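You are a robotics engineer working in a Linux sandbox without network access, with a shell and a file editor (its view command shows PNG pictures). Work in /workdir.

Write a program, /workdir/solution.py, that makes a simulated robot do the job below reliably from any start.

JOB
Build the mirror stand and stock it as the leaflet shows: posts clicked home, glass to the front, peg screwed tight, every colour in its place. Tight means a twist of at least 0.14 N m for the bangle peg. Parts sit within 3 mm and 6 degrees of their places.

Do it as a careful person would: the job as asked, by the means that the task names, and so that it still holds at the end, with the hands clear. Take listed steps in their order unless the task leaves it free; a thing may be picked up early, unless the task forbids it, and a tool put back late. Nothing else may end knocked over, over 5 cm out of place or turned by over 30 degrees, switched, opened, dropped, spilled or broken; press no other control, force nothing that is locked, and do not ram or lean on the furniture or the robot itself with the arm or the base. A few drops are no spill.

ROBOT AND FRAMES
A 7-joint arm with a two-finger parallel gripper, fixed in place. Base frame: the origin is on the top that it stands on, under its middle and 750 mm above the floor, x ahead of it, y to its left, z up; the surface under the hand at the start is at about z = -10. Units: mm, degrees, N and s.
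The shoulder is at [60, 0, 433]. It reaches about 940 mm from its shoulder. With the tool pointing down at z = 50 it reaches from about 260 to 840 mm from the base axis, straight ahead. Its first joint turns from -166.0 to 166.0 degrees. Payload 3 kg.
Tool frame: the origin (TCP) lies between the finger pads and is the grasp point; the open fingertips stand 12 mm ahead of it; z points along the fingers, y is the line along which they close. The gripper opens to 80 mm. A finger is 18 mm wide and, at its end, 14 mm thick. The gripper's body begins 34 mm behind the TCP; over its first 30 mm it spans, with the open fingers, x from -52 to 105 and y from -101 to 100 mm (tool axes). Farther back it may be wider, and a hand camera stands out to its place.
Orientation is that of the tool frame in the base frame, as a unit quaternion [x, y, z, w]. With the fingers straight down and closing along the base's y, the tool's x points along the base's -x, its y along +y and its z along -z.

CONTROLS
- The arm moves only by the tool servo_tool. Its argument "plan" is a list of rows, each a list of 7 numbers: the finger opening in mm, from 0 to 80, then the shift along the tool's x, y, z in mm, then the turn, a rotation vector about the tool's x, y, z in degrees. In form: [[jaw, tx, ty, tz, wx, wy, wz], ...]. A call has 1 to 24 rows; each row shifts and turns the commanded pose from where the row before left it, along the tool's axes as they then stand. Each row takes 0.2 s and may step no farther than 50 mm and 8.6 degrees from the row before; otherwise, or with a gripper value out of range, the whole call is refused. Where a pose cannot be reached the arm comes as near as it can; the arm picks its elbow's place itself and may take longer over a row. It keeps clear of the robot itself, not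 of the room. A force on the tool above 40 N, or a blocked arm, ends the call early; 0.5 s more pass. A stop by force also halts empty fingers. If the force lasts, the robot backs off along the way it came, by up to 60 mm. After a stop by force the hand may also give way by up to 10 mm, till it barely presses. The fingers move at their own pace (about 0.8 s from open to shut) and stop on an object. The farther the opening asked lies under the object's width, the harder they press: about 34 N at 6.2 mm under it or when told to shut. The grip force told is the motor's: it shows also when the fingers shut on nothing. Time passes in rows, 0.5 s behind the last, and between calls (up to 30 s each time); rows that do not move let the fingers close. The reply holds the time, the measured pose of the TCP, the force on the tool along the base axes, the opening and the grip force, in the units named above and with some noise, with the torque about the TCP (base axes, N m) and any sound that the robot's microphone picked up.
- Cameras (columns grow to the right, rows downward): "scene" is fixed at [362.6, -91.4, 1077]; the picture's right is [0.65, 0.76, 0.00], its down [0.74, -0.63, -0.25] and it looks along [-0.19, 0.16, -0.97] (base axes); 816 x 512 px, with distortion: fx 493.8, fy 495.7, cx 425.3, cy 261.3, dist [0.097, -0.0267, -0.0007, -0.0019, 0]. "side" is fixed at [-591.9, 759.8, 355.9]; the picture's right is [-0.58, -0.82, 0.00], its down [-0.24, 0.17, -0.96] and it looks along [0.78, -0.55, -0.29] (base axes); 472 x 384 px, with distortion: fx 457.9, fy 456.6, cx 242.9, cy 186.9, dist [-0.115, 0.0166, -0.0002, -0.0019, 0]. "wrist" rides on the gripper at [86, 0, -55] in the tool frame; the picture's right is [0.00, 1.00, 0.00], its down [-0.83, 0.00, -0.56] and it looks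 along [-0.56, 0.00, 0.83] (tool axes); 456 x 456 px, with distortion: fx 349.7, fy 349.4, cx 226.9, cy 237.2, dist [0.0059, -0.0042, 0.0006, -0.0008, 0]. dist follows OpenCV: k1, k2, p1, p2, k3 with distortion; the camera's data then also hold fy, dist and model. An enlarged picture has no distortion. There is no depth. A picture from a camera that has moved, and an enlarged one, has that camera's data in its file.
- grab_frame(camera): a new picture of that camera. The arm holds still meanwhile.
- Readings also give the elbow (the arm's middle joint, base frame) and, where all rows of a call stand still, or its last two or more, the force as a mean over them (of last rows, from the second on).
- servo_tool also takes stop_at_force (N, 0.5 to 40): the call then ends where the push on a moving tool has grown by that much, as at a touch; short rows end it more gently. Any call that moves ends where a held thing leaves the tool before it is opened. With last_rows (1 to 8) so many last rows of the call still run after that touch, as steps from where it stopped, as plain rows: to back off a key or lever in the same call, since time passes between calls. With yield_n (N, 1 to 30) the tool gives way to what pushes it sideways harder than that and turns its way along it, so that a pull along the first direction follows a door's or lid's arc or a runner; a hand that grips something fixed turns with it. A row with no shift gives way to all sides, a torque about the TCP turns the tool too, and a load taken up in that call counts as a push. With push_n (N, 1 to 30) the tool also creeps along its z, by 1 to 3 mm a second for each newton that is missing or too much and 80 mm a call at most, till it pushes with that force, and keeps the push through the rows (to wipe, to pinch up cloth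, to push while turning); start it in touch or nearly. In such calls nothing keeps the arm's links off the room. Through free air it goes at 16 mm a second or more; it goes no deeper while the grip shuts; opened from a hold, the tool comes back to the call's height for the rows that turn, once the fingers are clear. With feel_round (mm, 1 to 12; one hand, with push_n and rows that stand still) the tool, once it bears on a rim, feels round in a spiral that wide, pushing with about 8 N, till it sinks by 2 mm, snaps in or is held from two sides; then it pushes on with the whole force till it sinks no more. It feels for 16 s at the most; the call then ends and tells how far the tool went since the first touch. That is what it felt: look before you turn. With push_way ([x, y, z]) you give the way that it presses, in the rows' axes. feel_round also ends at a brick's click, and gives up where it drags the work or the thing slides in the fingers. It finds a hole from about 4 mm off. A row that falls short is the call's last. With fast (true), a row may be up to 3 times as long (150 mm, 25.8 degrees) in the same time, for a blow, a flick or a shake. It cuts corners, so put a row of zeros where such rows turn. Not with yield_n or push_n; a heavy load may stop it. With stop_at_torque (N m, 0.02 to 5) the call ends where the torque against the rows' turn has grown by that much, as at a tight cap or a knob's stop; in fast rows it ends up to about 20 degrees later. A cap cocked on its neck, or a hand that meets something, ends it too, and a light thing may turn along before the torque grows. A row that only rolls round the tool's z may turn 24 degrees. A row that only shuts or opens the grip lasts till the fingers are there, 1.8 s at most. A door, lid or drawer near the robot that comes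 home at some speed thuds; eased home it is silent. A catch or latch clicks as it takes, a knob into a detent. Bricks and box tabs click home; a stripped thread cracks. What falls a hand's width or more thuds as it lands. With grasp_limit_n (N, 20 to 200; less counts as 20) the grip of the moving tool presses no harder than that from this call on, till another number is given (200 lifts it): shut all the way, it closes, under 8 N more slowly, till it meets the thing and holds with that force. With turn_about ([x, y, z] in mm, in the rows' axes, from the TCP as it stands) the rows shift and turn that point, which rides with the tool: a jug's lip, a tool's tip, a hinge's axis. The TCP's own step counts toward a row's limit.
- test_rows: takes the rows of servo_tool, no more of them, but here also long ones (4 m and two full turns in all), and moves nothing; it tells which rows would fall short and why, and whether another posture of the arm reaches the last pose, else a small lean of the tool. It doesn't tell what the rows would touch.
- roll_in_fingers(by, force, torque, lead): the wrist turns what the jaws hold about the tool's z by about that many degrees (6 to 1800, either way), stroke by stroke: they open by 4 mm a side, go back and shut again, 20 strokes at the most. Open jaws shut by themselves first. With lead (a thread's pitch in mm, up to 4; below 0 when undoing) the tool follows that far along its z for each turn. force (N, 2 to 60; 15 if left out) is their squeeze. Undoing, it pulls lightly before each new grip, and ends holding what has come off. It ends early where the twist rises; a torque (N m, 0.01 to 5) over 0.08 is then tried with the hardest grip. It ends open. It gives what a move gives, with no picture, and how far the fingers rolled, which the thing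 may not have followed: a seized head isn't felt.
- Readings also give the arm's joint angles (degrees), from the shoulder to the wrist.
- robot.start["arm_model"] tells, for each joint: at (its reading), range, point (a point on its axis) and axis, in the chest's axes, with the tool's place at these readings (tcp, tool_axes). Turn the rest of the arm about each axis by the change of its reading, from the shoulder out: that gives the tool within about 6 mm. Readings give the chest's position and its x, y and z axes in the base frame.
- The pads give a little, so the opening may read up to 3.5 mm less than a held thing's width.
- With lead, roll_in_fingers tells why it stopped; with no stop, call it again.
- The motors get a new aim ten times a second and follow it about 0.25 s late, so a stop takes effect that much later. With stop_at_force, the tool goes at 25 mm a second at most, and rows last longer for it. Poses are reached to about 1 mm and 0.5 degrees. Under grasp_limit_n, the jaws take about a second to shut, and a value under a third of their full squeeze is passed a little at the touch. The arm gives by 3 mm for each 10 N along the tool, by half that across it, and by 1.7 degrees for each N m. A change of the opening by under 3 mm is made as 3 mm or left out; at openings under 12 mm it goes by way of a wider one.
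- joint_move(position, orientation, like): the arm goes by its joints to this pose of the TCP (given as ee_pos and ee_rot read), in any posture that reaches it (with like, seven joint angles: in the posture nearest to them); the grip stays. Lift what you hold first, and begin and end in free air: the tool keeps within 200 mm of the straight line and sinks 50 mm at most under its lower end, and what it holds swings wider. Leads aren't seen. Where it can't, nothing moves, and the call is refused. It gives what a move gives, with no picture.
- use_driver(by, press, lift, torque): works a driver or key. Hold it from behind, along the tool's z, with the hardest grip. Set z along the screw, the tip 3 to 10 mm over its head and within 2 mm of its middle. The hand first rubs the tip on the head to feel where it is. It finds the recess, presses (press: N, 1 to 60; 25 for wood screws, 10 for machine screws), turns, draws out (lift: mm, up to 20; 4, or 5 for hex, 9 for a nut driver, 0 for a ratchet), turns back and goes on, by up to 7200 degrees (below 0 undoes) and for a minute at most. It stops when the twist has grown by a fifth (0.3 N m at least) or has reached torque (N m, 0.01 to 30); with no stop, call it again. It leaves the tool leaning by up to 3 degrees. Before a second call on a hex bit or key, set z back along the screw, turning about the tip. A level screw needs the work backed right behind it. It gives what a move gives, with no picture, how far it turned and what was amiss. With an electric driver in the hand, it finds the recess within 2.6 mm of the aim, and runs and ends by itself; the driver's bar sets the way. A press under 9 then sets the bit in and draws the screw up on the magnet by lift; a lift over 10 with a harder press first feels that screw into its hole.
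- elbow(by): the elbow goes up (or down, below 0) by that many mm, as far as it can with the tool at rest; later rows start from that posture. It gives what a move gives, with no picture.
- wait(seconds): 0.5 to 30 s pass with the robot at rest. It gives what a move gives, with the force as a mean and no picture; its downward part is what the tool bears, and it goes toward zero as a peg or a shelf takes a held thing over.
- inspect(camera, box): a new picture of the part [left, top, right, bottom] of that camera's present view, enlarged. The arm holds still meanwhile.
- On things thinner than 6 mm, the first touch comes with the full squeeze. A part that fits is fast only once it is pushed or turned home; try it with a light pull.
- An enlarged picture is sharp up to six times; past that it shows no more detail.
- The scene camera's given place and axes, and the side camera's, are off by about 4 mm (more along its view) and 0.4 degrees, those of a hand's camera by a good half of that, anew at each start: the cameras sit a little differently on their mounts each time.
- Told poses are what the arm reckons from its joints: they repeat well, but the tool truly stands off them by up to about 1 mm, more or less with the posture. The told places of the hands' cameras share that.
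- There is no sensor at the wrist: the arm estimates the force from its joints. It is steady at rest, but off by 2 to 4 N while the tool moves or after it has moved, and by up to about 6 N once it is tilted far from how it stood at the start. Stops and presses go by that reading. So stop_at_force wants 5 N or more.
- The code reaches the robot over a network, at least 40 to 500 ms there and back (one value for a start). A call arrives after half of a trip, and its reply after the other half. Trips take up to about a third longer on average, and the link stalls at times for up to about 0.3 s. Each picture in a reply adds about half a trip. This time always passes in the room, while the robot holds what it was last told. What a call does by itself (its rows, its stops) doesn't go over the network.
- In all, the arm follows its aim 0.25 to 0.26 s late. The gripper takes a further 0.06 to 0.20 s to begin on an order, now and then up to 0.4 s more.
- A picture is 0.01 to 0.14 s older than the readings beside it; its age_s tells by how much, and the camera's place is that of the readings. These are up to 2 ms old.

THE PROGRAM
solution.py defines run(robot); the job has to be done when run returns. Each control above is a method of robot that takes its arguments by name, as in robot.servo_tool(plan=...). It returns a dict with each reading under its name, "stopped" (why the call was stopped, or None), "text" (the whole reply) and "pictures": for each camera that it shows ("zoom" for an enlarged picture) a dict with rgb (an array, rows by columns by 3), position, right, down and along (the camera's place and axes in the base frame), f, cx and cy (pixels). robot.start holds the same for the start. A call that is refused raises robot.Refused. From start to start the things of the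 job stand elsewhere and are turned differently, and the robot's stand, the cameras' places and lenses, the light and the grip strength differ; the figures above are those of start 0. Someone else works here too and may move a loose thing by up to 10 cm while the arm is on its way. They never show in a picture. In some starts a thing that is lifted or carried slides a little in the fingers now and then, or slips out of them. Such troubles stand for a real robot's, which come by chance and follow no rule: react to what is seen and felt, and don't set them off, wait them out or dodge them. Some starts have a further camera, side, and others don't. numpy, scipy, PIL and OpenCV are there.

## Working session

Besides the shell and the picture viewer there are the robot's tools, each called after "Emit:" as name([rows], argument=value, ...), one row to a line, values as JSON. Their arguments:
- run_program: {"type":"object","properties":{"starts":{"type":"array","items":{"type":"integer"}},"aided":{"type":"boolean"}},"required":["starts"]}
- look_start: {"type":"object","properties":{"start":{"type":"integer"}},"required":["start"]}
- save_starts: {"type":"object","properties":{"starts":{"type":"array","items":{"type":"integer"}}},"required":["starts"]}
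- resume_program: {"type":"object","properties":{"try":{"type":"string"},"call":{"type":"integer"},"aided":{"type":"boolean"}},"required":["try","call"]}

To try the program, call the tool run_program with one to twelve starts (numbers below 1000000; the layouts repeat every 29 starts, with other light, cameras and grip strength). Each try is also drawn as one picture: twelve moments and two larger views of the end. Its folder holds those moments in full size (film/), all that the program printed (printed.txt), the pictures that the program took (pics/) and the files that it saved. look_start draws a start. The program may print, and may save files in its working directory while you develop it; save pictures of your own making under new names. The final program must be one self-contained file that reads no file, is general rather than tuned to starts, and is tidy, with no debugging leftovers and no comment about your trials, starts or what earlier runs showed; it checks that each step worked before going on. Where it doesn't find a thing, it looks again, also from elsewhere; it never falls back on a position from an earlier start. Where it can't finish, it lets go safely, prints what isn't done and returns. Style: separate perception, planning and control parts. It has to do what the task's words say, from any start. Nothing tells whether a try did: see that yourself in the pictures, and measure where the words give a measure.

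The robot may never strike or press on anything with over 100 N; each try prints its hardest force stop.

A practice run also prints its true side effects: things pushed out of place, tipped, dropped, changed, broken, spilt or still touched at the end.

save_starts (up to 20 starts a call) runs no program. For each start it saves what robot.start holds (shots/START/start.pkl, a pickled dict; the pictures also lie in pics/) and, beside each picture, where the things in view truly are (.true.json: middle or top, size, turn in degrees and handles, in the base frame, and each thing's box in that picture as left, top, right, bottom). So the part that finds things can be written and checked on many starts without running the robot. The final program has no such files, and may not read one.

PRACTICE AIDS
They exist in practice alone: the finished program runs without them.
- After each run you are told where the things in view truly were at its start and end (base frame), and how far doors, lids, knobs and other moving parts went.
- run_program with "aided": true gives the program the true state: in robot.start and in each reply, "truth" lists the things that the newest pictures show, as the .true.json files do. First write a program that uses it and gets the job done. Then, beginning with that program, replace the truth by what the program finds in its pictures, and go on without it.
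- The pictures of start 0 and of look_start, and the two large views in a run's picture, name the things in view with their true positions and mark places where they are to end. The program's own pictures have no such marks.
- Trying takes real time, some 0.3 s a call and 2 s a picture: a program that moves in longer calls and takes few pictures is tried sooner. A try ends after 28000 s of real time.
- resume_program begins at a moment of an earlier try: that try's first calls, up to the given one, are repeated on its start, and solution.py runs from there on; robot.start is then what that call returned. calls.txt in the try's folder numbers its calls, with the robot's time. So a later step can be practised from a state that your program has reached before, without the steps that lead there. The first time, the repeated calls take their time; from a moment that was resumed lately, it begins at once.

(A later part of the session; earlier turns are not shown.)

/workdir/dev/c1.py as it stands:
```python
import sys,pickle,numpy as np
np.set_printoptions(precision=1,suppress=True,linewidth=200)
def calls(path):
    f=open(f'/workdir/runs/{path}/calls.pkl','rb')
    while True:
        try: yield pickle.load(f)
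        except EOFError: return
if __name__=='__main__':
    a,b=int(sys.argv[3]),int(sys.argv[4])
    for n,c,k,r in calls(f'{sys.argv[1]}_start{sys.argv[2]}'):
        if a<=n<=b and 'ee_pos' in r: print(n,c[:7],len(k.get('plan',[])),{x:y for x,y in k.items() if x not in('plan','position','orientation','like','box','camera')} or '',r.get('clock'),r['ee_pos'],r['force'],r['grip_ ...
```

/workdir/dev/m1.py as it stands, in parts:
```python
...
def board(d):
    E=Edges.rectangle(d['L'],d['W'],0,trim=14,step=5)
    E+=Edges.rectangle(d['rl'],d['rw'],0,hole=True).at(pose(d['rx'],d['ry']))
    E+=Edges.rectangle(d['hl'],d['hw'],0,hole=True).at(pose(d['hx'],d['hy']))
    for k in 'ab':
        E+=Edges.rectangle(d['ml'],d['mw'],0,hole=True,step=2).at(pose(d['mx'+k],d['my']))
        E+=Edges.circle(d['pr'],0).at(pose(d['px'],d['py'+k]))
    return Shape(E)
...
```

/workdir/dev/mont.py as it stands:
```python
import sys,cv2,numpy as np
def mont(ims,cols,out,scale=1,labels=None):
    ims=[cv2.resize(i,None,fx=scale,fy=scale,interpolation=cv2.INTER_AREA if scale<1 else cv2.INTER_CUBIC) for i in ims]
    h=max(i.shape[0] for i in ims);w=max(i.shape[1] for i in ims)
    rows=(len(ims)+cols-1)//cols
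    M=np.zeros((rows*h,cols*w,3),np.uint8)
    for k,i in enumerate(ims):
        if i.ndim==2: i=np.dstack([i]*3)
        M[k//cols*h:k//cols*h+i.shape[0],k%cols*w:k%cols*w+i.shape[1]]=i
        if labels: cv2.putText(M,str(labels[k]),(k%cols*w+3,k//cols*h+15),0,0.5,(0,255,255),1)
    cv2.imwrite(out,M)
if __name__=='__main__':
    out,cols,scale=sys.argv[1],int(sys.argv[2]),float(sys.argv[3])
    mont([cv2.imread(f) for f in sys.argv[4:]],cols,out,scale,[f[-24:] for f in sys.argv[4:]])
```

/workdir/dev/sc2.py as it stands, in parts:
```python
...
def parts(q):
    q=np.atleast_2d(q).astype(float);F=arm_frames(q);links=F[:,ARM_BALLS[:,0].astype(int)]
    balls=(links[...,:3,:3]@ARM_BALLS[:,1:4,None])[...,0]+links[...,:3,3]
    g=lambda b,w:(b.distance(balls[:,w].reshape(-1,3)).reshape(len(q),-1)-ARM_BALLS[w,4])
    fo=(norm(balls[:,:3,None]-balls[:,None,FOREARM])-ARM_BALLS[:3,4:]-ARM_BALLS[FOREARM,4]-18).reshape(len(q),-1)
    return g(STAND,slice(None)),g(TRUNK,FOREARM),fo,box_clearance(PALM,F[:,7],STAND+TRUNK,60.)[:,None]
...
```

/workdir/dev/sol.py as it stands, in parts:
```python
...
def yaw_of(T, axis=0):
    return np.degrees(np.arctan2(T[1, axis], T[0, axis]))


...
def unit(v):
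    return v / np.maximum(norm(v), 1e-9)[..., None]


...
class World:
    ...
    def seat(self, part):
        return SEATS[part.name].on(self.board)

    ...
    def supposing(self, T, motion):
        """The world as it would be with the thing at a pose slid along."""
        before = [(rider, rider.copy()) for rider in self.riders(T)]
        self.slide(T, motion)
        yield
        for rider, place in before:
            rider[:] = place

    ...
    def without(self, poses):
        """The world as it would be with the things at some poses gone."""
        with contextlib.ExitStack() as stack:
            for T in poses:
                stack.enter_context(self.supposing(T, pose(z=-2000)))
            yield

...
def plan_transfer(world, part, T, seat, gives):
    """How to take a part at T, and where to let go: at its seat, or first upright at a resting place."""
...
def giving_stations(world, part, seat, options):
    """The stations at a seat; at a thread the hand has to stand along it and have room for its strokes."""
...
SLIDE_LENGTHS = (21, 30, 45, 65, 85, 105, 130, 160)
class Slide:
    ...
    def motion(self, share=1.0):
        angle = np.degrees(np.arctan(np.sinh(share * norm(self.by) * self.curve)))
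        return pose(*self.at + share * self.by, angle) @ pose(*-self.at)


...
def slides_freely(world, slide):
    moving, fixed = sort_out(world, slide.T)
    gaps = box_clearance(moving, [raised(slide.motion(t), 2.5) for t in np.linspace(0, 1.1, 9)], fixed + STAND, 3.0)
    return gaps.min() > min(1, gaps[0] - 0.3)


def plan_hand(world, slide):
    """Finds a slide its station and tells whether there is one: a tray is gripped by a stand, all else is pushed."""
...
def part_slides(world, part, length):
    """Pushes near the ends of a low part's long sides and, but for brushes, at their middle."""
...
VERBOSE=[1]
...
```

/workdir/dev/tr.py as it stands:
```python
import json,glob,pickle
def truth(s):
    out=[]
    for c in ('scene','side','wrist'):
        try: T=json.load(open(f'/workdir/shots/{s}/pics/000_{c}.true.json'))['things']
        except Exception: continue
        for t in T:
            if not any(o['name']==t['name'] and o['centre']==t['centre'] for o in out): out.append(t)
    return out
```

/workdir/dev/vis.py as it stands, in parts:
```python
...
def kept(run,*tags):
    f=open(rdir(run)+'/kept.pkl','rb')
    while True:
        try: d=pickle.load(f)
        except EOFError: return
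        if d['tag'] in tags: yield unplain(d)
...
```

```bash
cd /workdir/dev && cat parts/54_slide.py parts/70_job.py; cat drop.py
```

```text
TIPTOE, PLAY = 2.5, 6.0  # pushing fingertips stay this high over the floor, and start this far from the thing
SLIDE_LENGTHS = (21, 30, 45, 65, 85, 105, 130, 160)


class Slide:
    """A level shift of the thing at a pose by the fingers; pushed at a point off its middle, it trails and turns."""

    def __init__(self, T, by, at=np.zeros(3), aside=0.0, length=1.0):
        self.T, self.by, self.at = T, by, at
        self.curve = -aside / (aside ** 2 + length ** 2 / 12)
        self.opening = 0.0 if aside or length < 150 else 40.0
        self.station, self.play = None, np.zeros(3)  # where the hand starts, and how far it goes before it pushes

    def motion(self, share=1.0):
        angle = np.degrees(np.arctan(np.sinh(share * norm(self.by) * self.curve)))
        return pose(*self.at + share * self.by, angle) @ pose(*-self.at)


def tiptoes(point, opening, yaws, way=np.zeros(3)):
    """The tool poses at which the fingertips are as low as a point, and over it or, going along a way, up to it."""
    tools = []
    for grasp in grasps([(0, 0, 0, 0)], yaws, (0, 10, 20, 27, 37, 47), opening):
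        corners = finger_boxes(opening).at(grasp.T).corners()
        lowest = corners[:, 2].min()
        corners = corners[corners[:, 2] < lowest + (21 if way.any() else 0.01)]
        lead = corners[corners @ way > (corners @ way).max() - 0.5].mean(0)
        tools.append(shifted(grasp.T, point - (*lead[:2], lowest)))
    return np.array(tools)


def plan_reach(world, tools, opening, by=np.zeros(3), fixed=Boxes()):
    """The best station at one of the tool poses from which the hand can go on past fixed boxes, or None."""
    obstacles, hand = world.obstacles(), PALM + finger_boxes(opening)
    near, fixed = ((boxes + STAND).within(tools[0, :3, 3], 500) for boxes in (obstacles, fixed))
    palm = np.minimum(box_clearance(PALM, tools, near, 15.0), swept_clearance(PALM, tools, by, fixed, 15.0))
    k = np.flatnonzero(palm > 5)
    k = k[np.minimum(box_clearance(hand, tools[k], near), swept_clearance(hand, tools[k], by, fixed)) > 1.9]
    ways = free_ways(tools[k], hand, Boxes(), near + fixed.at(pose(*-by)))
    k, ways = k[~np.isnan(ways[:, 0])], ways[~np.isnan(ways[:, 0])]
    if not len(k):
        return None
    q, cost = postures_through(tools[k], (ways * BACK, by, by + ways * BACK), obstacles)
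    cost += 1.5 * ramp(palm[k], 15, 3) ** 2 + 2 * norm(tools[k, :2, 2]) + [world.mistrust(T) for T in tools[k]]
    best = cost.argmin()
    return Station(None, tools[k[best]], 0.0, opening, ways[best], q[best], cost[best]) if cost[best] < np.inf else None


def plan_press(world, point):
    """The best station at which the shut fingers are just over a point, or None."""
    return plan_reach(world, tiptoes(point + TIPTOE * UP, 0.0, ALL_ROUND), 0.0)


def sort_out(world, T):
    """The boxes that go along when the thing at a pose slides, and those that stay."""
    boxes = world.obstacles()
    with world.supposing(T, pose(0.01)):
        moves = abs(world.obstacles().T - boxes.T).max((1, 2)) > 1e-3
    return boxes[moves], boxes[~moves]


def slides_freely(world, slide):
    moving, fixed = sort_out(world, slide.T)
    gaps = box_clearance(moving, [raised(slide.motion(t), 2.5) for t in np.linspace(0, 1.1, 9)], fixed + STAND, 3.0)
    return gaps.min() > min(1, gaps[0] - 0.3)


def plan_hand(world, slide):
    """Finds a slide its station and tells whether there is one: a tray is gripped by a stand, all else is pushed."""
    fixed, way = sort_out(world, slide.T)[1], unit(slide.by)
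    handles = (world.parts_tray, POST_STANDS, 30, 16), (world.stock_tray, BRUSH_STANDS.values(), 22, 24)
    for tray, stands, width, z in handles:
        if slide.T is tray:
            tools = [tray @ pose(*xy) @ g.T for xy in stands for g in grasps([(0, 0, z, 0)], QUARTERS, LEANS, width)]
            slide.station = plan_reach(world, np.array(tools), width + 12.0, slide.by, fixed)
            return slide.station is not None
    for yaws in (HALVES,) if slide.opening else (QUARTERS, ALL_ROUND):
        tools = tiptoes(slide.at - PLAY * way, slide.opening, yaw_of(pose(*way), 3) + np.array(yaws), way)
        slide.station, slide.play = plan_reach(world, tools, slide.opening, slide.by + PLAY * way, fixed), PLAY * way
        if slide.station is not None:
            return True
    return False


def plan_board_slide(world):
    """How to push the board back a little by the rack's pocket, if it is too near the robot for the hand; else None."""
    board = world.board
    if norm((board[:3, 3] - SHOULDER)[:2]) < 315 and apart(board, world.room)[0] < 5:
        for length, x in ((37, 0), (28, 0), (37, -78), (18, 0)):
            at = apply(board, (x - 5, RACK_POCKET[1] + 18, TIPTOE - POCKET_DEPTH))
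            slide = Slide(board, length * board[:3, 1], at, -x, 2 * norm(np.array(BOARD_HALF)))
            if slides_freely(world, slide) and plan_hand(world, slide):
                return slide
    return None


def tray_slides(tray, length):
    return [Slide(tray, length * pose(yaw=a)[:3, 0]) for a in range(0, 360, 20)]


def part_slides(world, part, length):
    """Pushes near the ends of a low part's long sides and, but for brushes, at their middle."""
    corners = part.kind.shape.boxes.at(part.T).corners() - part.middle
    axis = part.T[:3, 2 if part.T[2, 2] < 0.5 else 0]
    for yaw in QUARTERS if np.ptp(corners[:, 2]) < 50 else ():
        way, across = pose(yaw=yaw + yaw_of(pose(*axis), 3))[:3, :2].T
        half = np.ptp(corners @ across) / 2
        for aside in (half - 20, 20 - half) * int(half > 55) + (0,) * (not part.kind.round or part.kind.height < 100):
            near = corners[corners @ across * aside >= 0.5 * aside ** 2]
            at = part.middle + (near @ way).min() * way + aside * across
            at[2] = world.floor(at[None] - 14 * way)[0] + TIPTOE
            slides = [Slide(part.T, length * way, at, aside, 2 * half * lever) for lever in (1, 0.7, 0.1)]
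            yield next((slide for slide in slides if slides_freely(world, slide)), slides[0])


def freeing_slides(world, part, gives, trays):
    """Slides of a part or a tray after which the hand can take the part; short ones come first."""
    def cost_after(slide, share=1.0):
        with world.supposing(slide.T, slide.motion(share)):
            if slide.T is part.T and not world.over_table([part.middle])[0]:
                return np.inf
            (cost, *_), takes = plan_transfer(world, part, part.T, None, gives)
            return min([cost] + [5 * DETOUR + take.cost for take in takes if part.T[2, 2] < 0.5])

    for length in SLIDE_LENGTHS:
        slides = sum((tray_slides(tray, length) for tray in trays), list(part_slides(world, part, length)))
        options = [(cost_after(slide), slide) for slide in slides if slides_freely(world, slide)]
        for cost, slide in sorted(options, key=first):
            if cost < np.inf and cost_after(slide, max(0.6, 1 - 12 / length)) < np.inf and plan_hand(world, slide):
                yield slide


def plan_freeing(world, part):
    """The next slide that helps the hand to get at a part; a tray may have to make way first.  None if none does."""
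    gives = giving_stations(world, part, world.seat(part), part.kind.grasps)
    tray = min(world.parts_tray, world.stock_tray, key=lambda T: apart(T, part.T)[0])
    if not gives or any(T is part.T for T in world.riders(tray)):
        return next(freeing_slides(world, part, gives, [tray]), None) if gives else None
    with world.without([tray]):
        hinders = plan_transfer(world, part, part.T, None, gives)[0][0] < np.inf
        wishes = list(itertools.islice(freeing_slides(world, part, gives, []), 6))
    for slide in freeing_slides(world, part, gives, [tray] * int(hinders)):
        return slide
    for length in SLIDE_LENGTHS:
        for slide in tray_slides(tray, length):
            with world.supposing(tray, slide.motion(1 - 8 / length)):
                helps = (any(slides_freely(world, wish) for wish in wishes)
                         and any(freeing_slides(world, part, gives, [])))
            if helps and slides_freely(world, slide) and plan_hand(world, slide):
                return slide
    return None


def plan_aside(world, part, away_from):
    """How to take a part and lay it down well away from a point: (take, give, seat, part), or None."""
    kind = part.kind
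    takes = stations(world, part, present_seat(world, part, part.T), kind.grasps, True)
    yaws = (0,) if kind.round and not kind.stand else range(0, 360, 60)
    rests = free_places(world, part, [pose(yaw=a) @ kind.attitudes[0] for a in yaws], part.T) if takes else []
    rests = [rest for rest in rests
             if norm(apply(rest.T, kind.middle) - away_from) > 190 and rest.T[2, 3] < world.table + 20]
    for rest in rests[:18]:
        cost, take, give = cheapest_pair(takes, stations(world, part, rest, related(kind, takes), False))
        if cost < 3 * DETOUR:
            return take, give, rest, part
    return None


def plan_clearing(world, part, helps):
    """A move that takes a loose neighbour of a part out of the way, if that helps; else None."""
    points = part.kind.shape.boxes.at(part.T).corners()
    gaps = {other: other.kind.shape.boxes.at(other.T).distance(points).min()
            for other in world.parts.values() if other is not part and not other.placed and other.kind.attitudes}
    near = [other for other in sorted(gaps, key=gaps.get) if gaps[other] < 125]
    with world.without([other.T for other in near]):
        if not near or not helps():
            return None
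    for other in near[::-1]:
        with world.without([kept.T for kept in near if kept is not other]):
            if helps():
                near.remove(other)
    return next(filter(None, (plan_aside(world, other, part.middle) for other in near)), None)


def plan_step(world, parts):
    """What to do next for a step's open parts: a move (take, give, seat, part), a slide, or None.

    The first part that is easy to move goes first, else the least hard; if none can be moved, room is made.
    """
    plans = []
    for part in parts:
        plans.append((*plan_move(world, part), part))
        if plans[-1][0] < DETOUR + 1:
            break
    cost, *move = min(plans, key=first)
    ways = (lambda part: plan_clearing(world, part, lambda: plan_move(world, part)[0] < np.inf),
            lambda part: plan_freeing(world, part),
            lambda part: plan_clearing(world, part, lambda: plan_freeing(world, part)))
    return move if cost < np.inf else next(filter(None, (way(part) for way in ways for part in parts)), None)


# ======================================================================= the job


class Job:
    def __init__(self, robot):
        self.arm, self.world = Arm(robot), World()
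        self.scout = Scout(self.arm, self.world)
        self.fitter = Fitter(self.arm, self.world, self.scout)
        self.slides = []  # the poses of the things that were slid, with their shifts
        self.uneasy = False  # whether something went wrong that may have upset the work
        self.doubts = 0  # how often in a row no plan was found
        self.pressed = set()  # the parts that have been pressed home in vain since they were last taken

    def work_on(self, parts):
        for part in parts:
            if self.world.depth_in_seat(part, part.T) and part.kind is PEG:
                return self.fitter.screw_home(part)
            if self.world.depth_in_seat(part, part.T) and part.kind is not BANGLE and part not in self.pressed:
                self.pressed.add(part)
                return self.fitter.press_home(part)
        plan = plan_step(self.world, parts)
        self.doubts = self.doubts + 1 if plan is None else 0
        if plan is None:
            for part in parts:
                part.lose()
            raise (Setback if self.doubts < 3 else DeadEnd)(f"there is no way to move the {parts[0].name}")
        if isinstance(plan, Slide):
            log('== slide', plan.T[:3, 3], plan.by)
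            return self.slides.append((plan.T, self.fitter.slide(plan)))
        take, give, seat, part = plan
        log('==', part.name, take.cost, give.cost, 'lean', take.grasp.lean, take.grasp.T[:3, 3], 'h', give.height, take.q, give.q)
        self.pressed.discard(part)
        self.fitter.pick(part, take)
        return self.fitter.put(give, seat)

    def open_parts(self, names):
        return [self.world.parts[name] for name in names if not self.world.parts[name].placed]

    def advance(self, names):
        """Does the next thing that a step needs; tells whether there was nothing left."""
        if self.uneasy:
            self.uneasy = False
            self.scout.inspect_work()
        self.scout.find_lost()
        parts = self.open_parts(names)
        if parts:
            mark(self)
            self.work_on(parts)
        return not parts

    def make_room(self):
        slide = plan_board_slide(self.world)
        if slide:
            self.fitter.slide(slide)
        return True

    def put_trays_back(self):
        """Slides a tray back that was slid aside; tells whether none is left that can be."""
        for tray in (self.world.parts_tray, self.world.stock_tray):
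            back = -sum((by for T, by in self.slides if T is tray), np.zeros(3))
            for by in np.outer((0.95, 0.8, 0.65, 0.5), back) if norm(back) > 25 else ():
                slide = Slide(tray, by)
                if slides_freely(self.world, slide) and plan_hand(self.world, slide):
                    self.slides.append((tray, self.fitter.slide(slide)))
                    return False
        return True

    def persist(self, tries, action, *arguments):
        """Repeats an action till it tells that it is through, recovering from setbacks."""
        for _ in range(tries):
            try:
                if action(*arguments):
                    return True
            except (Setback, ValueError) as setback:
                print("Setback:", setback)
                with contextlib.suppress(Setback):
                    self.recover(setback)
        return False

    def recover(self, setback):
        """Gets the hand empty, and keeps in mind where things went wrong."""
        fitter = self.fitter
        self.arm.set_jaw(self.arm.jaw)
        self.uneasy = not isinstance(setback, Moved) and len(self.open_parts(KINDS)) < len(KINDS)
        if not fitter.has_dropped() and self.scout.target is not None and not isinstance(setback, Moved):
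            self.world.mishaps.append(self.scout.target)
        if fitter.part is not None:
            fitter.set_down()

    def do(self):
        if not self.persist(3, self.scout.survey):
            raise DeadEnd("not all things on the table could be made out")
        self.persist(2, self.make_room)
        for _ in range(3):
            for names in STEPS:
                if not self.persist(10 + 5 * len(names), self.advance, names):
                    raise DeadEnd("a step does not work out")
            self.persist(6, self.put_trays_back)
            self.persist(3, self.scout.inspect_work)
            if not self.open_parts(KINDS):
                return


def run(robot):
    job = Job(robot)
    try:
        job.do()
    except DeadEnd as reason:
        print("Stopping:", reason)
        job.persist(6, job.put_trays_back)
        job.persist(3, job.scout.withdraw)
    left = [part.name for part in job.open_parts(KINDS)]
    print("Not done: " + ", ".join(left) if left else "The mirror stand is built and stocked.")
from plant import *
VERBOSE.clear()
import signal,os
def late(*a): raise TimeoutError
signal.signal(signal.SIGALRM,late)
ORDER=[n for st in STEPS for n in st]
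def play(W,names,most=9):
    out=[]
    for _ in range(most+len(names)):
        parts=[W.parts[n] for n in names if not W.parts[n].placed]
        if not parts: return True,out
        t0=time.time();pl=plan_step(W,parts);dt=time.time()-t0;dt=f'({dt:.0f}s)' if dt>15 else ''
        if pl is None: return False,out+[dt]
        if isinstance(pl,Slide):
            W.slide(pl.T,pl.motion());out.append(f"{'tray' if pl.T is W.parts_tray or pl.T is W.stock_tray else type(pl).__name__}{norm(pl.by):.0f}{'t'*int(pl.curve!=0)}"+dt)
        else:
            a,b,seat,p=pl;p.T=b.tool@inv(a.grasp.T);p.T=raised(p.T,-b.height);p.placed=seat.final
            if not seat.final: out.append(('up' if p.T[2,2]>.9 else 'lay')+':'+p.name[:3]+p.name.split()[-1][:2]+dt)
            elif a.cost+b.cost>8: out.append(f'{p.name[:3]}{a.cost+b.cost:.0f}/l{a.grasp.lean:.0f}'+dt)
    return False,out
def scenario(name,seed):
    r=np.random.default_rng(seed);s=int(r.integers(40));W=world_of(s)
    sl=plan_board_slide(W)
    if sl: W.slide(sl.T,sl.motion())
    for n in ORDER[:ORDER.index(name)]: W.parts[n].T,W.parts[n].placed=W.seat(W.parts[n]).T,True
    p=W.parts[name];c=p.middle;k=p.kind
    for i in range(2000):
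        A=k.attitudes[r.integers(len(k.attitudes))] if k is POST else k.attitudes[int(os.environ.get('ATT',0))] if k in (RAIL,RACK,HOLDER) else k.attitudes[-1]
        T=pose(yaw=r.uniform(0,360))@A;xy=c+r.normal(0,45,3)
        T=shifted(T,(xy-apply(T,k.middle))*(1,1,0));T=raised(T,W.floor(xy[None])[0])
        if box_clearance(k.shape.boxes,raised(T,2),W.obstacles(p)+STAND)[0]>0: break
    p.T=T
    return s,W,p
if __name__=='__main__':
  for a in sys.argv[1:]:
    if ':' in a and '.' in a.split(':')[0]:
        W=list(kept(a.split(':')[0],'mark'))[-1]['world'];ok,out=play(W,next(st for st in STEPS if any(not W.parts[n].placed for n in st)));print(a,'ok' if ok else 'FAIL',*out,flush=True);continue
    if ':' not in a:
        W=next(kept(a,'mark'))['world'] if '.' in a else world_of(a);sl=None if '.' in a else plan_board_slide(W);o=[]
        if sl: W.slide(sl.T,sl.motion(.85))
        for st in STEPS:
            ok,out=play(W,st);o+=out
            if not ok:
                o.append('FAIL:'+st[0])
                for n in st: W.parts[n].T,W.parts[n].placed=W.seat(W.parts[n]).T,True
        print(a,*o,flush=True);continue
    n,lo,hi=a.split(':');name=[x for x in ORDER if n in x][0];o=[]
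    for seed in range(int(lo),int(hi)):
        s,W,p=scenario(name,seed)
        signal.alarm(120)
        try: ok,out=play(W,next(st for st in STEPS if name in st))
        except TimeoutError: ok,out=False,['slow']
        o.append(f"{seed}{'' if ok else ' FAIL'} "+' '.join(out))
    print(name,' | '.join(o),flush=True)
```

```bash
cd /workdir/dev && cat vis.py | head -60; cat > t253.py <<'EOF'
from plant import *
VERBOSE.clear()
ms=list(kept('68.253','mark'))
W=ms[-2]['world'];p=W.parts['second post']
np.set_printoptions(precision=1,suppress=True)
print(p.T,W.board[:3,3],yaw_of(W.board),W.parts_tray[:3,3],yaw_of(W.parts_tray))
print([a for a in vars(W)])
gives=giving_stations(W,p,W.seat(p),p.kind.grasps);print(len(gives))
for L in SLIDE_LENGTHS:
    for s in part_slides(W,p,L):
        fr=slides_freely(W,s)
        with W.without([W.parts_tray]): fr2=slides_freely(W,s)
        if fr2:
          with W.without([W.parts_tray]):
            with W.supposing(s.T,s.motion()):
                (c,*_),takes=plan_transfer(W,p,p.T,None,gives)
            print(L,unit(s.by),s.at,round(s.curve,4),fr,fr2,c,len(takes),plan_hand(W,s))
EOF
time python3 t253.py
```

```text
from sol import *
from mont import mont
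import pickle,json,glob
def load_pic(path):
    d=json.load(open(path[:-4]+'.json'));d['rgb']=cv2.imread(path)[...,::-1];return d
def draw(view,items,s=1,trust=None):
    im=cv2.resize(np.ascontiguousarray(view.rgb[...,::-1]).astype(np.uint8),None,fx=s,fy=s,interpolation=cv2.INTER_CUBIC)
    for shape,T in items:
        rows=shape.visible(apply(inv(T),view.eye))
        for u,v in (view.project(apply(T,rows[:,:3]))+.5)*s-.5:
            if abs(u)<5000 and abs(v)<5000: cv2.circle(im,(int(u*16),int(v*16)),12,(0,255,0),-1,cv2.LINE_AA,4)
    return im
def ortho(view,T,x0,x1,y0,y1,res,grid=10):
    xs=np.arange(x0,x1,res);ys=np.arange(y1,y0,-res);X,Y=np.meshgrid(xs,ys)
    im=sample(view.rgb,view.project(apply(T,np.dstack([X,Y,0*X]))))[...,::-1]
    im=np.ascontiguousarray(255*(im/255)**.75).astype(np.uint8)
    if grid:
      o=im.copy()
      for g in np.arange(np.ceil(x0/grid)*grid,x1,grid):
        u=int(round((g-x0)/res));cv2.line(o,(u,0),(u,9999),(0,255,0),1)
      for g in np.arange(np.ceil(y0/grid)*grid,y1,grid):
        u=int(round((y1-g)/res));cv2.line(o,(0,u),(9999,u),(0,255,0),1)
      im=cv2.addWeighted(im,.75,o,.25,0)
      for g in np.arange(np.ceil(x0/grid)*grid,x1,grid): cv2.putText(im,'%g'%g,(int((g-x0)/res)+1,10),0,.33,(0,255,255))
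      for g in np.arange(np.ceil(y0/grid)*grid,y1,grid): cv2.putText(im,'%g'%g,(0,int((y1-g)/res)-1),0,.33,(0,255,255))
    return im
def revive(d,mount=None):
    v=View.__new__(View);v.__dict__.update(d);v.blinds=Boxes();v._edge_maps={}
    if mount is not None: v.T=v.told@mount
    return v
def unplain(o):
    if isinstance(o,list): return [unplain(x) for x in o]
    if not isinstance(o,dict): return o
    if '_b' in o: return Boxes(o['T'],o['half'])
    if '_s' in o: return Shape(Edges(np.pad(o['rows'],((0,0),(0,14-o['rows'].shape[1])))),unplain(o['boxes']))
    if '_v' in o:
        t=o['told'];v=View(dict(right=t[:3,0],down=t[:3,1],along=t[:3,2],position=t[:3,3],f=o['f'],cx=o['centre'][0],cy=o['centre'][1],rgb=cv2.imdecode(o['png'],1)))
        v.T=o['T'];v.tool=o.get('tool');v.joints=o.get('joints');v.blinds=unplain(o['blinds']);return v
    if '_w' in o:
        W=World();W.__dict__.update(o['f'])
        for k,v in o['p'].items(): W.parts[k].__dict__.update(v)
        return W
    return {k:unplain(v) for k,v in o.items()}
def rdir(run):
    r,_,s=str(run).partition('.')
    return glob.glob(f'/workdir/runs/{int(r):03d}_start{s or "*"}')[0]
def kept(run,*tags):
    f=open(rdir(run)+'/kept.pkl','rb')
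    while True:
        try: d=pickle.load(f)
        except EOFError: return
        if d['tag'] in tags: yield unplain(d)
def calls(run):
    f=open(rdir(run)+'/calls.pkl','rb')
    while True:
        try: yield pickle.load(f)
        except EOFError: return
[[ -1.    0.   -0.2 458.8]
 [ -0.2   0.    1.  -21. ]
 [  0.    1.   -0.    8.2]
 [  0.    0.    0.    1. ]] [ 362.3 -101.9   18.1] -87.795608574858 [264.7 246.7   3.1] -63.6167222169248
['room', 'board', 'parts_tray', 'stock_tray', 'leaflet', 'parts', 'mishaps']
96
21 [-0.2  1.   0. ] [458.8 -21.   -0.4] 0.0 True True inf 0 False
30 [-0.2  1.   0. ] [458.8 -21.   -0.4] 0.0 True True inf 1 False
45 [-0.2  1.   0. ] [458.8 -21.   -0.4] 0.0 True True inf 4 False
65 [-0.2  1.   0. ] [458.8 -21.   -0.4] 0.0 False True inf 8 False
85 [-0.2  1.   0. ] [458.8 -21.   -0.4] 0.0 False True inf 13 False
105 [-0.2  1.   0. ] [458.8 -21.   -0.4] 0.0 False True inf 18 False
130 [-0.2  1.   0. ] [458.8 -21.   -0.4] 0.0 False True inf 25 False
160 [-0.2  1.   0. ] [458.8 -21.   -0.4] 0.0 False True inf 35 False
real	0m3.975s
user	0m4.055s
sys	0m0.071s
```

```bash
cd /workdir/dev && grep -n "class World" -A175 parts/20_kit.py
```

```text
425:class World:
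426-    """Where everything is, as far as it has been seen."""
427-
428-    def __init__(self):
429-        self.room = self.board = self.parts_tray = self.stock_tray = self.leaflet = None
430-        self.parts = {name: Part(name) for name in KINDS}
431-        self.mishaps = []  # tool poses at which something did not work
432-
433-    @property
434-    def table(self):
435-        return self.board[2, 3] - BOARD_THICKNESS
436-
437-    def seat(self, part):
438-        return SEATS[part.name].on(self.board)
439-
440-    def depth_in_seat(self, part, T):
441-        """How far a part at T has entered its seat; 0 if it is elsewhere."""
442-        seat = self.seat(part)
443-        off = apply(inv(seat.T), T[:3, 3])
444-        return max(0.0, seat.entry - off[2]) * (norm(off[:2]) < 4.5 and part.kind.misfit(T, seat.T)[1] < 10)
445-
446-    def stands(self, part):
447-        """The poses that a part would have in the stands on the trays."""
448-        places = {POST: POST_STANDS, RAIL: [RAIL_STAND], MIRROR: [(*MIRROR_STAND, 0, yaw) for yaw in HALVES]}
449-        return ([self.parts_tray @ pose(*place) for place in places.get(part.kind, ())]
450-                + [self.stock_tray @ pose(*xy) for xy in BRUSH_STANDS.values() if part.name in BRUSH_STANDS])
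451-
452-    def squared(self, post, T):
453-        """A post's pose, turned like its stand if it is in one; the turn of so slim a part shows poorly."""
454-        for stand in self.stands(post):
455-            if max(np.divide(POST.misfit(T, stand), (5, 7))) < 1:
456-                return shifted(POST.aligned(stand, T), apply(T, POST_TOP * UP) - apply(stand, POST_TOP * UP))
457-        return T
458-
459-    @property
460-    def tops(self):
461-        return (self.parts_tray, TRAY_HALF), (self.stock_tray, TRAY_HALF), (self.board, BOARD_HALF)
462-
463-    def floor(self, points):
464-        """The height of the table, tray, board or fitted block under each point."""
465-        z = np.full(len(points), self.table)
466-        blocks = [(raised(p.T, p.kind.height), p.kind.shape.edges.points[:, :2].max(0))
467-                  for p in self.parts.values() if p.placed and p.kind in (RACK, HOLDER)]
468-        for T, half in (*self.tops, *blocks):
469-            z[(abs(apply(inv(T), points)[:, :2]) < half).all(1)] = max(T[2, 3], self.table)
470-        return z
471-
472-    def riders(self, T):
473-        """A thing's pose and, for a tray or the board, the poses of the parts on it."""
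474-        return [T] + [part.T for top, half in self.tops if top is T for part in self.parts.values()
475-                      if part.T is not None and (abs(apply(inv(T), part.middle)[:2]) < half).all()]
476-
477-    def slide(self, T, motion):
478-        for rider in self.riders(T):
479-            rider[:] = motion @ rider
480-
481-    @contextlib.contextmanager
482-    def supposing(self, T, motion):
483-        """The world as it would be with the thing at a pose slid along."""
484-        before = [(rider, rider.copy()) for rider in self.riders(T)]
485-        self.slide(T, motion)
486-        yield
487-        for rider, place in before:
488-            rider[:] = place
489-
490-    @contextlib.contextmanager
491-    def without(self, poses):
492-        """The world as it would be with the things at some poses gone."""
493-        with contextlib.ExitStack() as stack:
494-            for T in poses:
495-                stack.enter_context(self.supposing(T, pose(z=-2000)))
496-            yield
497-
498-    def mistrust(self, tool):
499-        """The cost of a tool pose for being like those that did not work."""
500-        return sum(4 * ramp(norm(np.divide(apart(tool, T), (60, 60))), 1, 0) for T in self.mishaps)
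501-
502-    def move_board(self, T):
503-        for part in self.parts.values():
504-            if part.placed:
505-                part.T = T @ inv(self.board) @ part.T
506-        self.board = T
507-
508-    def over_table(self, points):
509-        """Which points lie within the spread of things that stand on the table."""
510-        feet = [apply(T, np.array([(x, y, 0) for x in (-1, 1) for y in (-1, 1)]) * (*TRAY_HALF, 0))
511-                for T in (self.parts_tray, self.stock_tray, pose())]
512-        feet += [] if self.leaflet is None else [LEAFLET.boxes.at(self.leaflet).corners()[:8]]
513-        hull = cv2.convexHull(np.vstack(feet)[:, :2].astype(np.float32))
514-        return np.array([cv2.pointPolygonTest(hull, (float(x), float(y)), False) > 0 for x, y, _ in points])
515-
516-    def fixtures(self):
517-        if self.board is None:
518-            return Boxes()
519-        if self.leaflet is None:
520-            leaflet = LEAFLET.boxes.grown((140, 35, 10)).at(self.board @ LEAFLET_PLACE)
521-        else:
522-            leaflet = LEAFLET.boxes.at(self.leaflet)
523-        return (ROOM.at(raised(self.room, self.table - self.room[2, 3])) + BOARD.boxes.at(self.board) + leaflet
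524-                + PARTS_TRAY.boxes.at(self.parts_tray) + STOCK_TRAY.boxes.at(self.stock_tray))
525-
526-    def assembly(self):
527-        """The shape of the board with what is fixed on it."""
528-        fixed = [(p.kind.shape, SEATS[p.name].T)
529-                 for p in self.parts.values() if p.placed and p.kind in (POST, RACK, HOLDER)]
530-        return Shape(sum((shape.edges.at(T) for shape, T in fixed), BOARD.edges),
531-                     sum((shape.boxes.at(T) for shape, T in fixed), BOARD.boxes))
532-
533-    def loose_on_board(self):
534-        loose = [p for p in self.parts.values() if p.placed and p.kind not in (POST, RACK, HOLDER)]
535-        return sum((p.kind.shape.boxes.at(p.T) for p in loose), Boxes())
536-
537-    def solids(self, *but):
538-        """The boxes of the parts whose places are known."""
539-        known = [p for p in self.parts.values() if p.T is not None and p not in but]
540-        return sum((p.kind.shape.boxes.at(p.T) for p in known), Boxes())
541-
542-    def haunts(self):
543-        """The room that the parts outside the stands may take up once someone has moved them."""
544-        loose = [p for p in self.parts.values()
545-                 if p.T is not None and not p.placed and not (p.kind.stand and p.T[2, 2] > 0.9)]
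546-        corners = [p.kind.shape.boxes.at(p.T).corners() for p in loose]
547-        return Boxes.spans(*(np.column_stack([c.min(0), c.max(0)]) for c in corners)).grown((100, 100, 0))
548-
549-    def obstacles(self, *but):
550-        return self.solids(*but) + self.fixtures()
```

```bash
cd /workdir/dev && python3 c1.py 068 253 136 158 | cut -c1-220; cat parts/64_hand.py
```

```text
136 servo_t 1  217.1 [233.5, 299.1, 154.2] [0.0, -0.5, 0.5] 40.0   
137 servo_t 9 {'stop_at_force': 9} 219.5 [233.2, 298.8, 127.6] [0.0, 0.9, -0.1] 40.0   
138 servo_t 3  221.0 [233.2, 298.8, 127.6] [0.5, 1.1, 0.0] 21.8   
139 servo_t 5  222.6 [233.4, 298.9, 169.6] [-0.2, 0.8, -1.2] 20.7   
141 servo_t 2  224.2 [233.1, 299.2, 190.0] [0.3, -0.6, -1.5] 20.7   
143 servo_t 24  230.5 [432.2, 202.6, 214.6] [-0.6, 0.9, 0.3] 20.7   
144 servo_t 16  234.3 [414.4, -13.7, 162.3] [0.0, 0.7, 9.2] 20.7   
147 servo_t 2  238.2 [433.4, -13.6, 179.8] [-0.2, 1.5, -1.7] 20.7   
148 joint_m 0  239.6 [429.4, -12.8, 204.7] [0.0, 0.2, -1.6] 20.7   
149 joint_m 0  240.8 [391.9, -11.6, 206.1] [0.1, 0.0, -1.8] 20.7   
150 joint_m 0  242.6 [392.4, -11.4, 210.4] [0.6, 0.5, -1.4] 20.7   
151 joint_m 0  244.3 [392.6, -11.4, 214.3] [0.7, 0.3, -0.5] 20.7   
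152 joint_m 0  246.0 [392.8, -10.2, 218.2] [0.2, 0.5, -0.5] 20.7   
153 joint_m 0  247.1 [392.5, -9.7, 209.5] [-1.3, 0.6, -0.2] 20.7   
154 joint_m 0  248.1 [404.2, -10.5, 191.5] [0.3, 0.8, -1.6] 20.7   
155 joint_m 0  249.3 [414.6, -10.9, 180.5] [-1.3, 0.2, 0.0] 0.0  the held thing left the tool; the commanded pose is now the measured o 
156 servo_t 3  250.5 [414.6, -10.9, 180.6] [-1.3, 0.2, 0.0] 0.0   
157 servo_t 3  252.0 [414.6, -10.9, 180.5] [-1.3, 0.2, 0.1] 14.1   


TIGHT, SCREW_TWIST = 0.14, 0.33  # N m
PUSH, SCREW_GRIP = 12.0, 26.0  # N
RING = np.array([pose(yaw=a)[:3, 0] for a in (0, 180, 60, 240, 120, 300)])
PROBES = (np.vstack([(0, 0, 0), 1.3 * RING]),  # level offsets at which a seat is tried; x runs along the pads
          np.vstack([(0, 0, 0), 2.6 * RING[:2], 4.4 * RING[:2], 2.6 * RING[2:], 6.2 * RING[:2]]))


class Fitter:
    """Takes parts and fits them into their seats."""

    def __init__(self, arm, world, scout):
        self.arm, self.world, self.scout = arm, world, scout
        self.part = self.grasp = None  # the part in the hand and how it is held
        self.origin = None  # the seat that it was taken from

    def hold(self, part, grasp):
        self.part, self.grasp = part, grasp
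        self.scout.load = Boxes() if part is None else part.kind.shape.boxes.at(inv(grasp.T))

    def travel_to(self, tool, station):
        self.scout.target = station.tool
        q = solve_joints(tool[None], station.q, 40)[0]
        if np.isnan(q).any():
            q = postures(tool, self.world.obstacles())[0][0]
        if np.isnan(q).any():
            raise Setback("the arm does not reach there")
        self.scout.travel(q, [blend(tool, station.tool, t) for t in (0.33, 0.67, 1)])

    def has_dropped(self):
        """Whether the part has left the fingers; it then counts as lost below the hand."""
        if self.part is None or self.arm.width > min(self.grasp.width - 3, 6):
            return False
        print(f"The {self.part.name} has slipped out of the hand.")
        self.part.last_place = self.arm.tool[:3, 3]
        self.hold(None, None)
        self.arm.set_jaw(14)
        return True

    def check_grip(self):
        if self.has_dropped():
            raise Moved("the hand is empty")

    def reach_in(self, goal):
        """Brings the empty fingers to a pose, trying aside where they land on a rim; tells whether they got there."""
        arm, back = self.arm, unit((self.arm.tool - goal)[:3, 3])
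        arm.move(shifted(goal, 24 * back), step=5, stop_at_force=9)
        for aside in (0, 0, 0.9, -0.9, 1.8, -1.8):
            away = max(apart(arm.tool, goal)[0], 16)
            for distance in (away + 7, away + 4.5, away + 2):
                arm.move(shifted(goal @ pose(aside), distance * back))
            stopped = arm.move(goal @ pose(aside), step=3, stop_at_force=9)
            log('at grasp', stopped, (inv(goal) @ arm.tool)[:3, 3], rotvec(inv(goal) @ arm.tool))
            if not stopped or apart(arm.tool, goal)[0] <= 2 + abs(aside):
                return True
        return False

    def pick(self, part, take):
        arm = self.arm
        self.travel_to(take.clear, take)
        arm.set_jaw(take.opening)
        planned = part.T
        if not self.scout.check(part):
            self.world.mishaps.append(take.tool)
            raise Moved(f"the {part.name} is not where it was")
        goal = part.kind.aligned(part.T, planned) @ take.grasp.T
        if max(np.divide(apart(goal, planned @ take.grasp.T), (3, 4))) > 1:
            raise Moved(f"the {part.name} has shifted")
        if apart(arm.tool, take.clear)[0] > 10:
            self.travel_to(take.clear, take)
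            arm.set_jaw(take.opening)
        arm.move(shifted(goal, take.clear[:3, 3] - take.tool[:3, 3]))
        blocked = not self.reach_in(goal)
        if not blocked:
            arm.set_jaw(0)
            log('grip', arm.width, take.grasp.width, arm.reading['grip_force'], arm.force)
        if blocked or not -4.5 < arm.width - take.grasp.width < 3:
            arm.set_jaw(take.opening)
            arm.move(take.clear, step=12)
            part.lose()
            raise Setback(f"the fingers did not get hold of the {part.name}")
        miss = inv(goal) @ arm.tool  # the closing fingers put right what is missed across them
        miss = twist([miss[0, 3], 0, miss[2, 3], 0, rotvec(miss)[1], 0])
        self.hold(part, Grasp(take.grasp.T @ miss, take.grasp.width))
        self.origin, part.T, part.taken = present_seat(self.world, part, part.T), None, True
        self.lift()

    def lift(self):
        """Lifts the held part clear of where it was, and farther if it has slid down in the fingers."""
        self.arm.nudge((self.origin.entry + HOVER) * UP, step=10)
        self.check_grip()
        grasp = self.look_at_held(0.6)
        slid, swung = apart(grasp.T, self.grasp.T)
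        if slid > 5 and swung < 4:
            log('SLID AT LIFT', slid)
            self.hold(self.part, grasp)
            self.arm.nudge(slid * UP, step=10)
            self.check_grip()

    def look_at_held(self, least):
        """How the part sits in the fingers, if a look shows that well enough."""
        kind, held = self.part.kind, inv(self.grasp.T)
        view = self.arm.look(kind.shape.boxes.at(self.arm.tool @ held).corners(), 14)
        held, score = fit_in_hand(view, kind, held)
        log('held', score, (held @ self.grasp.T)[:3, 3], rotvec(held @ self.grasp.T))
        keep('held', view=view, name=self.part.name, T=held, T0=inv(self.grasp.T), solids=self.world.solids())
        return Grasp(inv(held), self.grasp.width) if score > least else self.grasp

    def bring(self, give, seat):
        """Carries the held part over a seat and looks at both; gives the station and the tool's goal."""
        world, part, watch = self.world, self.part, seat.final
        for _ in range(4):
            self.travel_to(raised(give.tool, seat.entry + HOVER - give.height), give)
            self.check_grip()
            if watch:
                watch = self.scout.track_board(part)
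                seat = world.seat(part)
            before = self.grasp
            self.hold(part, self.look_at_held(0.3))
            if apart(self.grasp.T, before.T)[1] > 25 and seat.final:
                break
            goal = part.kind.aligned(seat.T, give.tool @ inv(self.grasp.T)) @ self.grasp.T
            if max(np.divide(apart(raised(goal, seat.entry + HOVER), self.arm.tool), (4, 2.5))) < 1:
                return give, goal
            give = plan_release(world, part, self.grasp, seat)
            if give is None:
                break
        raise Setback(f"the {part.name} cannot be put there as it is held")

    def sink(self, goal, height, step):
        """Pushes down toward a height over the goal for as long as the part gives; tells how high it ends."""
        before, above = np.inf, (self.arm.tool - goal)[2, 3]
        while above > height + 1 and above < before - 0.5:
            self.check_grip()
            self.arm.nudge((height - above) * UP, step=step, stop_at_force=PUSH)
            before, above = above, (self.arm.tool - goal)[2, 3]
            log('sink', bool(self.arm.reading['stopped']), self.arm.tool[:3, 3] - goal[:3, 3], self.arm.force)
        return above

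    def insert(self, goal, seat, height, offsets):
        """Brings the held part into its seat, trying aside where it lands on the rim; tells whether it went in."""
        arm, foot = self.arm, inv(self.grasp.T)[:3, 3]
        for offset in apply(pose(yaw=yaw_of(goal, 1) - 90), offsets):
            past = pose(yaw=-0.8 * np.sign(yaw_of(inv(goal) @ arm.tool)))  # the wrist stops short of small turns
            if arm.move(raised(goal, seat.entry + 8) @ past, stop_at_force=PUSH + 3):
                break
            arm.move(raised(goal, seat.entry + 6))
            lean = (goal - arm.tool)[:3, :3] @ foot * (1, 1, 0)
            arm.move(shifted(goal, offset + lean + (seat.entry + 3) * UP))
            log('above', arm.tool[:3, 3] - goal[:3, 3] - lean, rotvec(arm.tool @ inv(goal)), arm.force)
            inside = max(height, seat.entry - 7)
            if (self.sink(goal, inside, 1.3) < max(inside + 1.5, seat.entry - 4)
                    and self.sink(goal, max(height, min(inside, 3)), 2.5) < max(height + 2.5, seat.entry - 13, 9)):
                return True
        arm.move(raised(goal, seat.entry + HOVER))
        return False

    def press(self, force):
        missing = force - max(0, self.arm.force[2] - 2)
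        self.arm.nudge(-UP * (7 + 0.35 * force), step=0.8, stop_at_force=max(5.0, missing))

    def put(self, give, seat):
        arm, part = self.arm, self.part
        for offsets in PROBES:
            give, goal = self.bring(give, seat)
            arm.sounds = ""
            if self.insert(goal, seat, give.height, offsets):
                break
        else:
            raise Setback(f"the {part.name} does not go into its place")
        if not give.height:
            self.press(seat.press)
            if part.kind is POST and seat.final and not arm.sounds:
                self.press(seat.press + 6)
            log('pressed', arm.tool[:3, 3] - goal[:3, 3], arm.force, arm.sounds)
        self.check_grip()
        fast = self.screw() if seat.threaded else part.kind is not POST or bool(arm.sounds)
        arm.set_jaw(give.opening, grasp_limit_n=200)
        part.T = goal @ inv(self.grasp.T)
        self.hold(None, None)
        arm.nudge(give.clear[:3, 3] - give.tool[:3, 3], step=12)
        if seat.final:
            self.confirm(part, fast)
        else:
            self.scout.check(part)

    def confirm(self, part, fast):
        """Looks whether a part sits in its place; it is done if it has also been made fast."""
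        self.scout.track_board(part)
        seat = self.world.seat(part)
        part.T = seat.T
        if not self.scout.check(part, None if part.kind is BANGLE else seat):
            raise Setback(f"the {part.name} is not in its place")
        off, angle = part.kind.misfit(part.T, seat.T)
        part.placed = fast and (seat.threaded or (off < (2.3 if part.kind is BANGLE else 3) and angle < 4))
        log('placed', part.name, part.placed, off, angle)
        if part.placed:
            part.T = seat.T

    def press_home(self, part):
        """Presses on a part that has entered its seat; it is done if its top is then where it belongs."""
        arm, seat = self.arm, self.world.seat(part)
        station = plan_press(self.world, apply(part.T, (0, 0, part.kind.height)))
        if station is not None:
            self.travel_to(station.clear, station)
            arm.set_jaw(0)
            arm.move(raised(station.tool, 3), step=4, stop_at_force=PUSH)
            home = raised(station.tool, (seat.T - part.T)[2, 3] - TIPTOE)
            self.sink(home, 1, 1.0)
            self.press(seat.press)
            log('pressed home', (arm.tool - home)[2, 3])
            if abs(arm.tool - home)[2, 3] < 2.4:
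                part.T, part.placed = seat.T, True
            arm.move(station.clear, step=12)

    def screw_home(self, part):
        """Takes hold of the peg where it stands on its stud and screws it tight."""
        arm, seat = self.arm, self.world.seat(part)
        station = min(giving_stations(self.world, part, seat, part.kind.grasps), key=lambda s: s.cost, default=None)
        if station is not None:
            self.travel_to(station.clear, station)
            arm.set_jaw(56)
            arm.move(raised(station.tool, 2), step=4, stop_at_force=PUSH)
            arm.set_jaw(0)
            fast = self.screw()
            arm.set_jaw(56, grasp_limit_n=200)
            arm.nudge(UP * BACK, step=12)
            self.confirm(part, fast)

    def shove(self, by):
        """Moves the hand on stroke by stroke, for as long as what it pushes gives way."""
        arm, start, way = self.arm, self.arm.tool, unit(by)
        for _ in range(3 + int(norm(by) / 24)):
            left = norm(by) - (arm.tool - start)[:3, 3] @ way
            if left < 1.5 or norm(arm.force) > 30:
                return
            arm.nudge(min(left, 36) * way, step=1.6, stop_at_force=20)

    def heave(self, by):
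        """Pushes a heavy thing in short strokes that rise, so that the fingers do not wedge it against the table."""
        arm, start, way = self.arm, self.arm.tool, unit(by)
        up = start[:3, 2] / start[2, 2]
        for _ in range(2 + int(norm(by) / 4)):
            arm.nudge(11 * way + 7 * up, step=1.4, stop_at_force=20)
            gone = (arm.tool - start)[:3, 3]
            if (gone - gone[2] * up) @ way > norm(by) - 3:
                return
            arm.nudge(-7 * way)
            arm.nudge(1.5 * way - (gone[2] + 0.5) * up, step=2.5, stop_at_force=9)

    def slide(self, slide):
        """Slides a thing along and looks where it is then; gives the shift that it made."""
        arm, station, before = self.arm, slide.station, slide.T[:3, 3].copy()
        self.travel_to(station.clear, station)
        arm.set_jaw(station.opening)
        if self.reach_in(station.tool):
            arm.set_jaw(station.opening if slide.play.any() else 0)
            (self.heave if slide.T is self.world.board else self.shove)(slide.play + slide.by)
            log('slid', (arm.tool - station.tool)[:3, 3], slide.by, slide.play, arm.force, arm.width)
            share = norm((arm.tool - station.tool)[:3, 3] - slide.play) / norm(slide.by)
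            self.world.slide(slide.T, slide.motion(share))
            arm.set_jaw(station.opening)
            arm.nudge(-0.7 * slide.play)
        else:
            self.world.mishaps.append(station.tool)
        arm.nudge(station.clear[:3, 3] - station.tool[:3, 3], step=12)
        if slide.T is self.world.board:
            self.scout.find_board()
        else:
            self.scout.review(self.scout.look_over(slide.T[:3, 3]))
        return slide.T[:3, 3] - before

    def set_down(self):
        """Gets the hand empty: the part goes back to where it was, or to another free place."""
        world, part = self.world, self.part
        for seat in [self.origin] + resting_places(world, part, self.origin.T):
            give = plan_release(world, part, self.grasp, seat)
            try:
                if give is not None:
                    self.put(give, seat)
            except Setback as setback:
                print("Setback:", setback)
            if self.part is None:
                return
        self.arm.nudge(UP * (world.table - self.arm.tool[2, 3]), step=3, stop_at_force=8)
        self.arm.set_jaw(np.clip(self.arm.width + 7, 14, 80), grasp_limit_n=200)
        self.hold(None, None)
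        self.arm.nudge(UP * BACK, step=12)

    def screw(self):
        """Turns the peg stroke by stroke; tells whether it got tight.

        A stroke is firm if enough twist falls away when the fingers open.  That reading is noisy,
        so before the thread's full length is run it takes several firm strokes in a row.
        """
        arm = self.arm
        start, turned, firm = arm.tool, 0.0, 0
        low, high = roll_range(start, arm.joints, self.world.obstacles())
        log('range', low, high)
        while turned < 360 * (STUD_TURNS + 3) and high > low:
            begin = yaw_of(inv(start) @ arm.tool)
            end = start @ pose(z=STUD_PITCH * min((turned + high - begin) / 360, STUD_TURNS), yaw=high)
            stopped = arm.move(end, stop_at_torque=SCREW_TWIST, grasp_limit_n=SCREW_GRIP)
            if stopped:
                arm.move(arm.tool @ pose(yaw=1.5))
            turned += max(yaw_of(inv(start) @ arm.tool) - begin, 5)
            twisting = arm.reading["torque"][2]
            arm.set_jaw(52)
            log('stroke', turned, twisting, twisting - arm.reading["torque"][2], arm.tool[:3, 3] - start[:3, 3])
            firm = firm + 1 if twisting - arm.reading["torque"][2] > 1.4 * TIGHT else 0
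            if firm > 3 or (firm and turned > 360 * STUD_TURNS + (0 if stopped else 20)):
                return True
            arm.move(end @ pose(yaw=low - high))
            arm.set_jaw(0)
        return False
```

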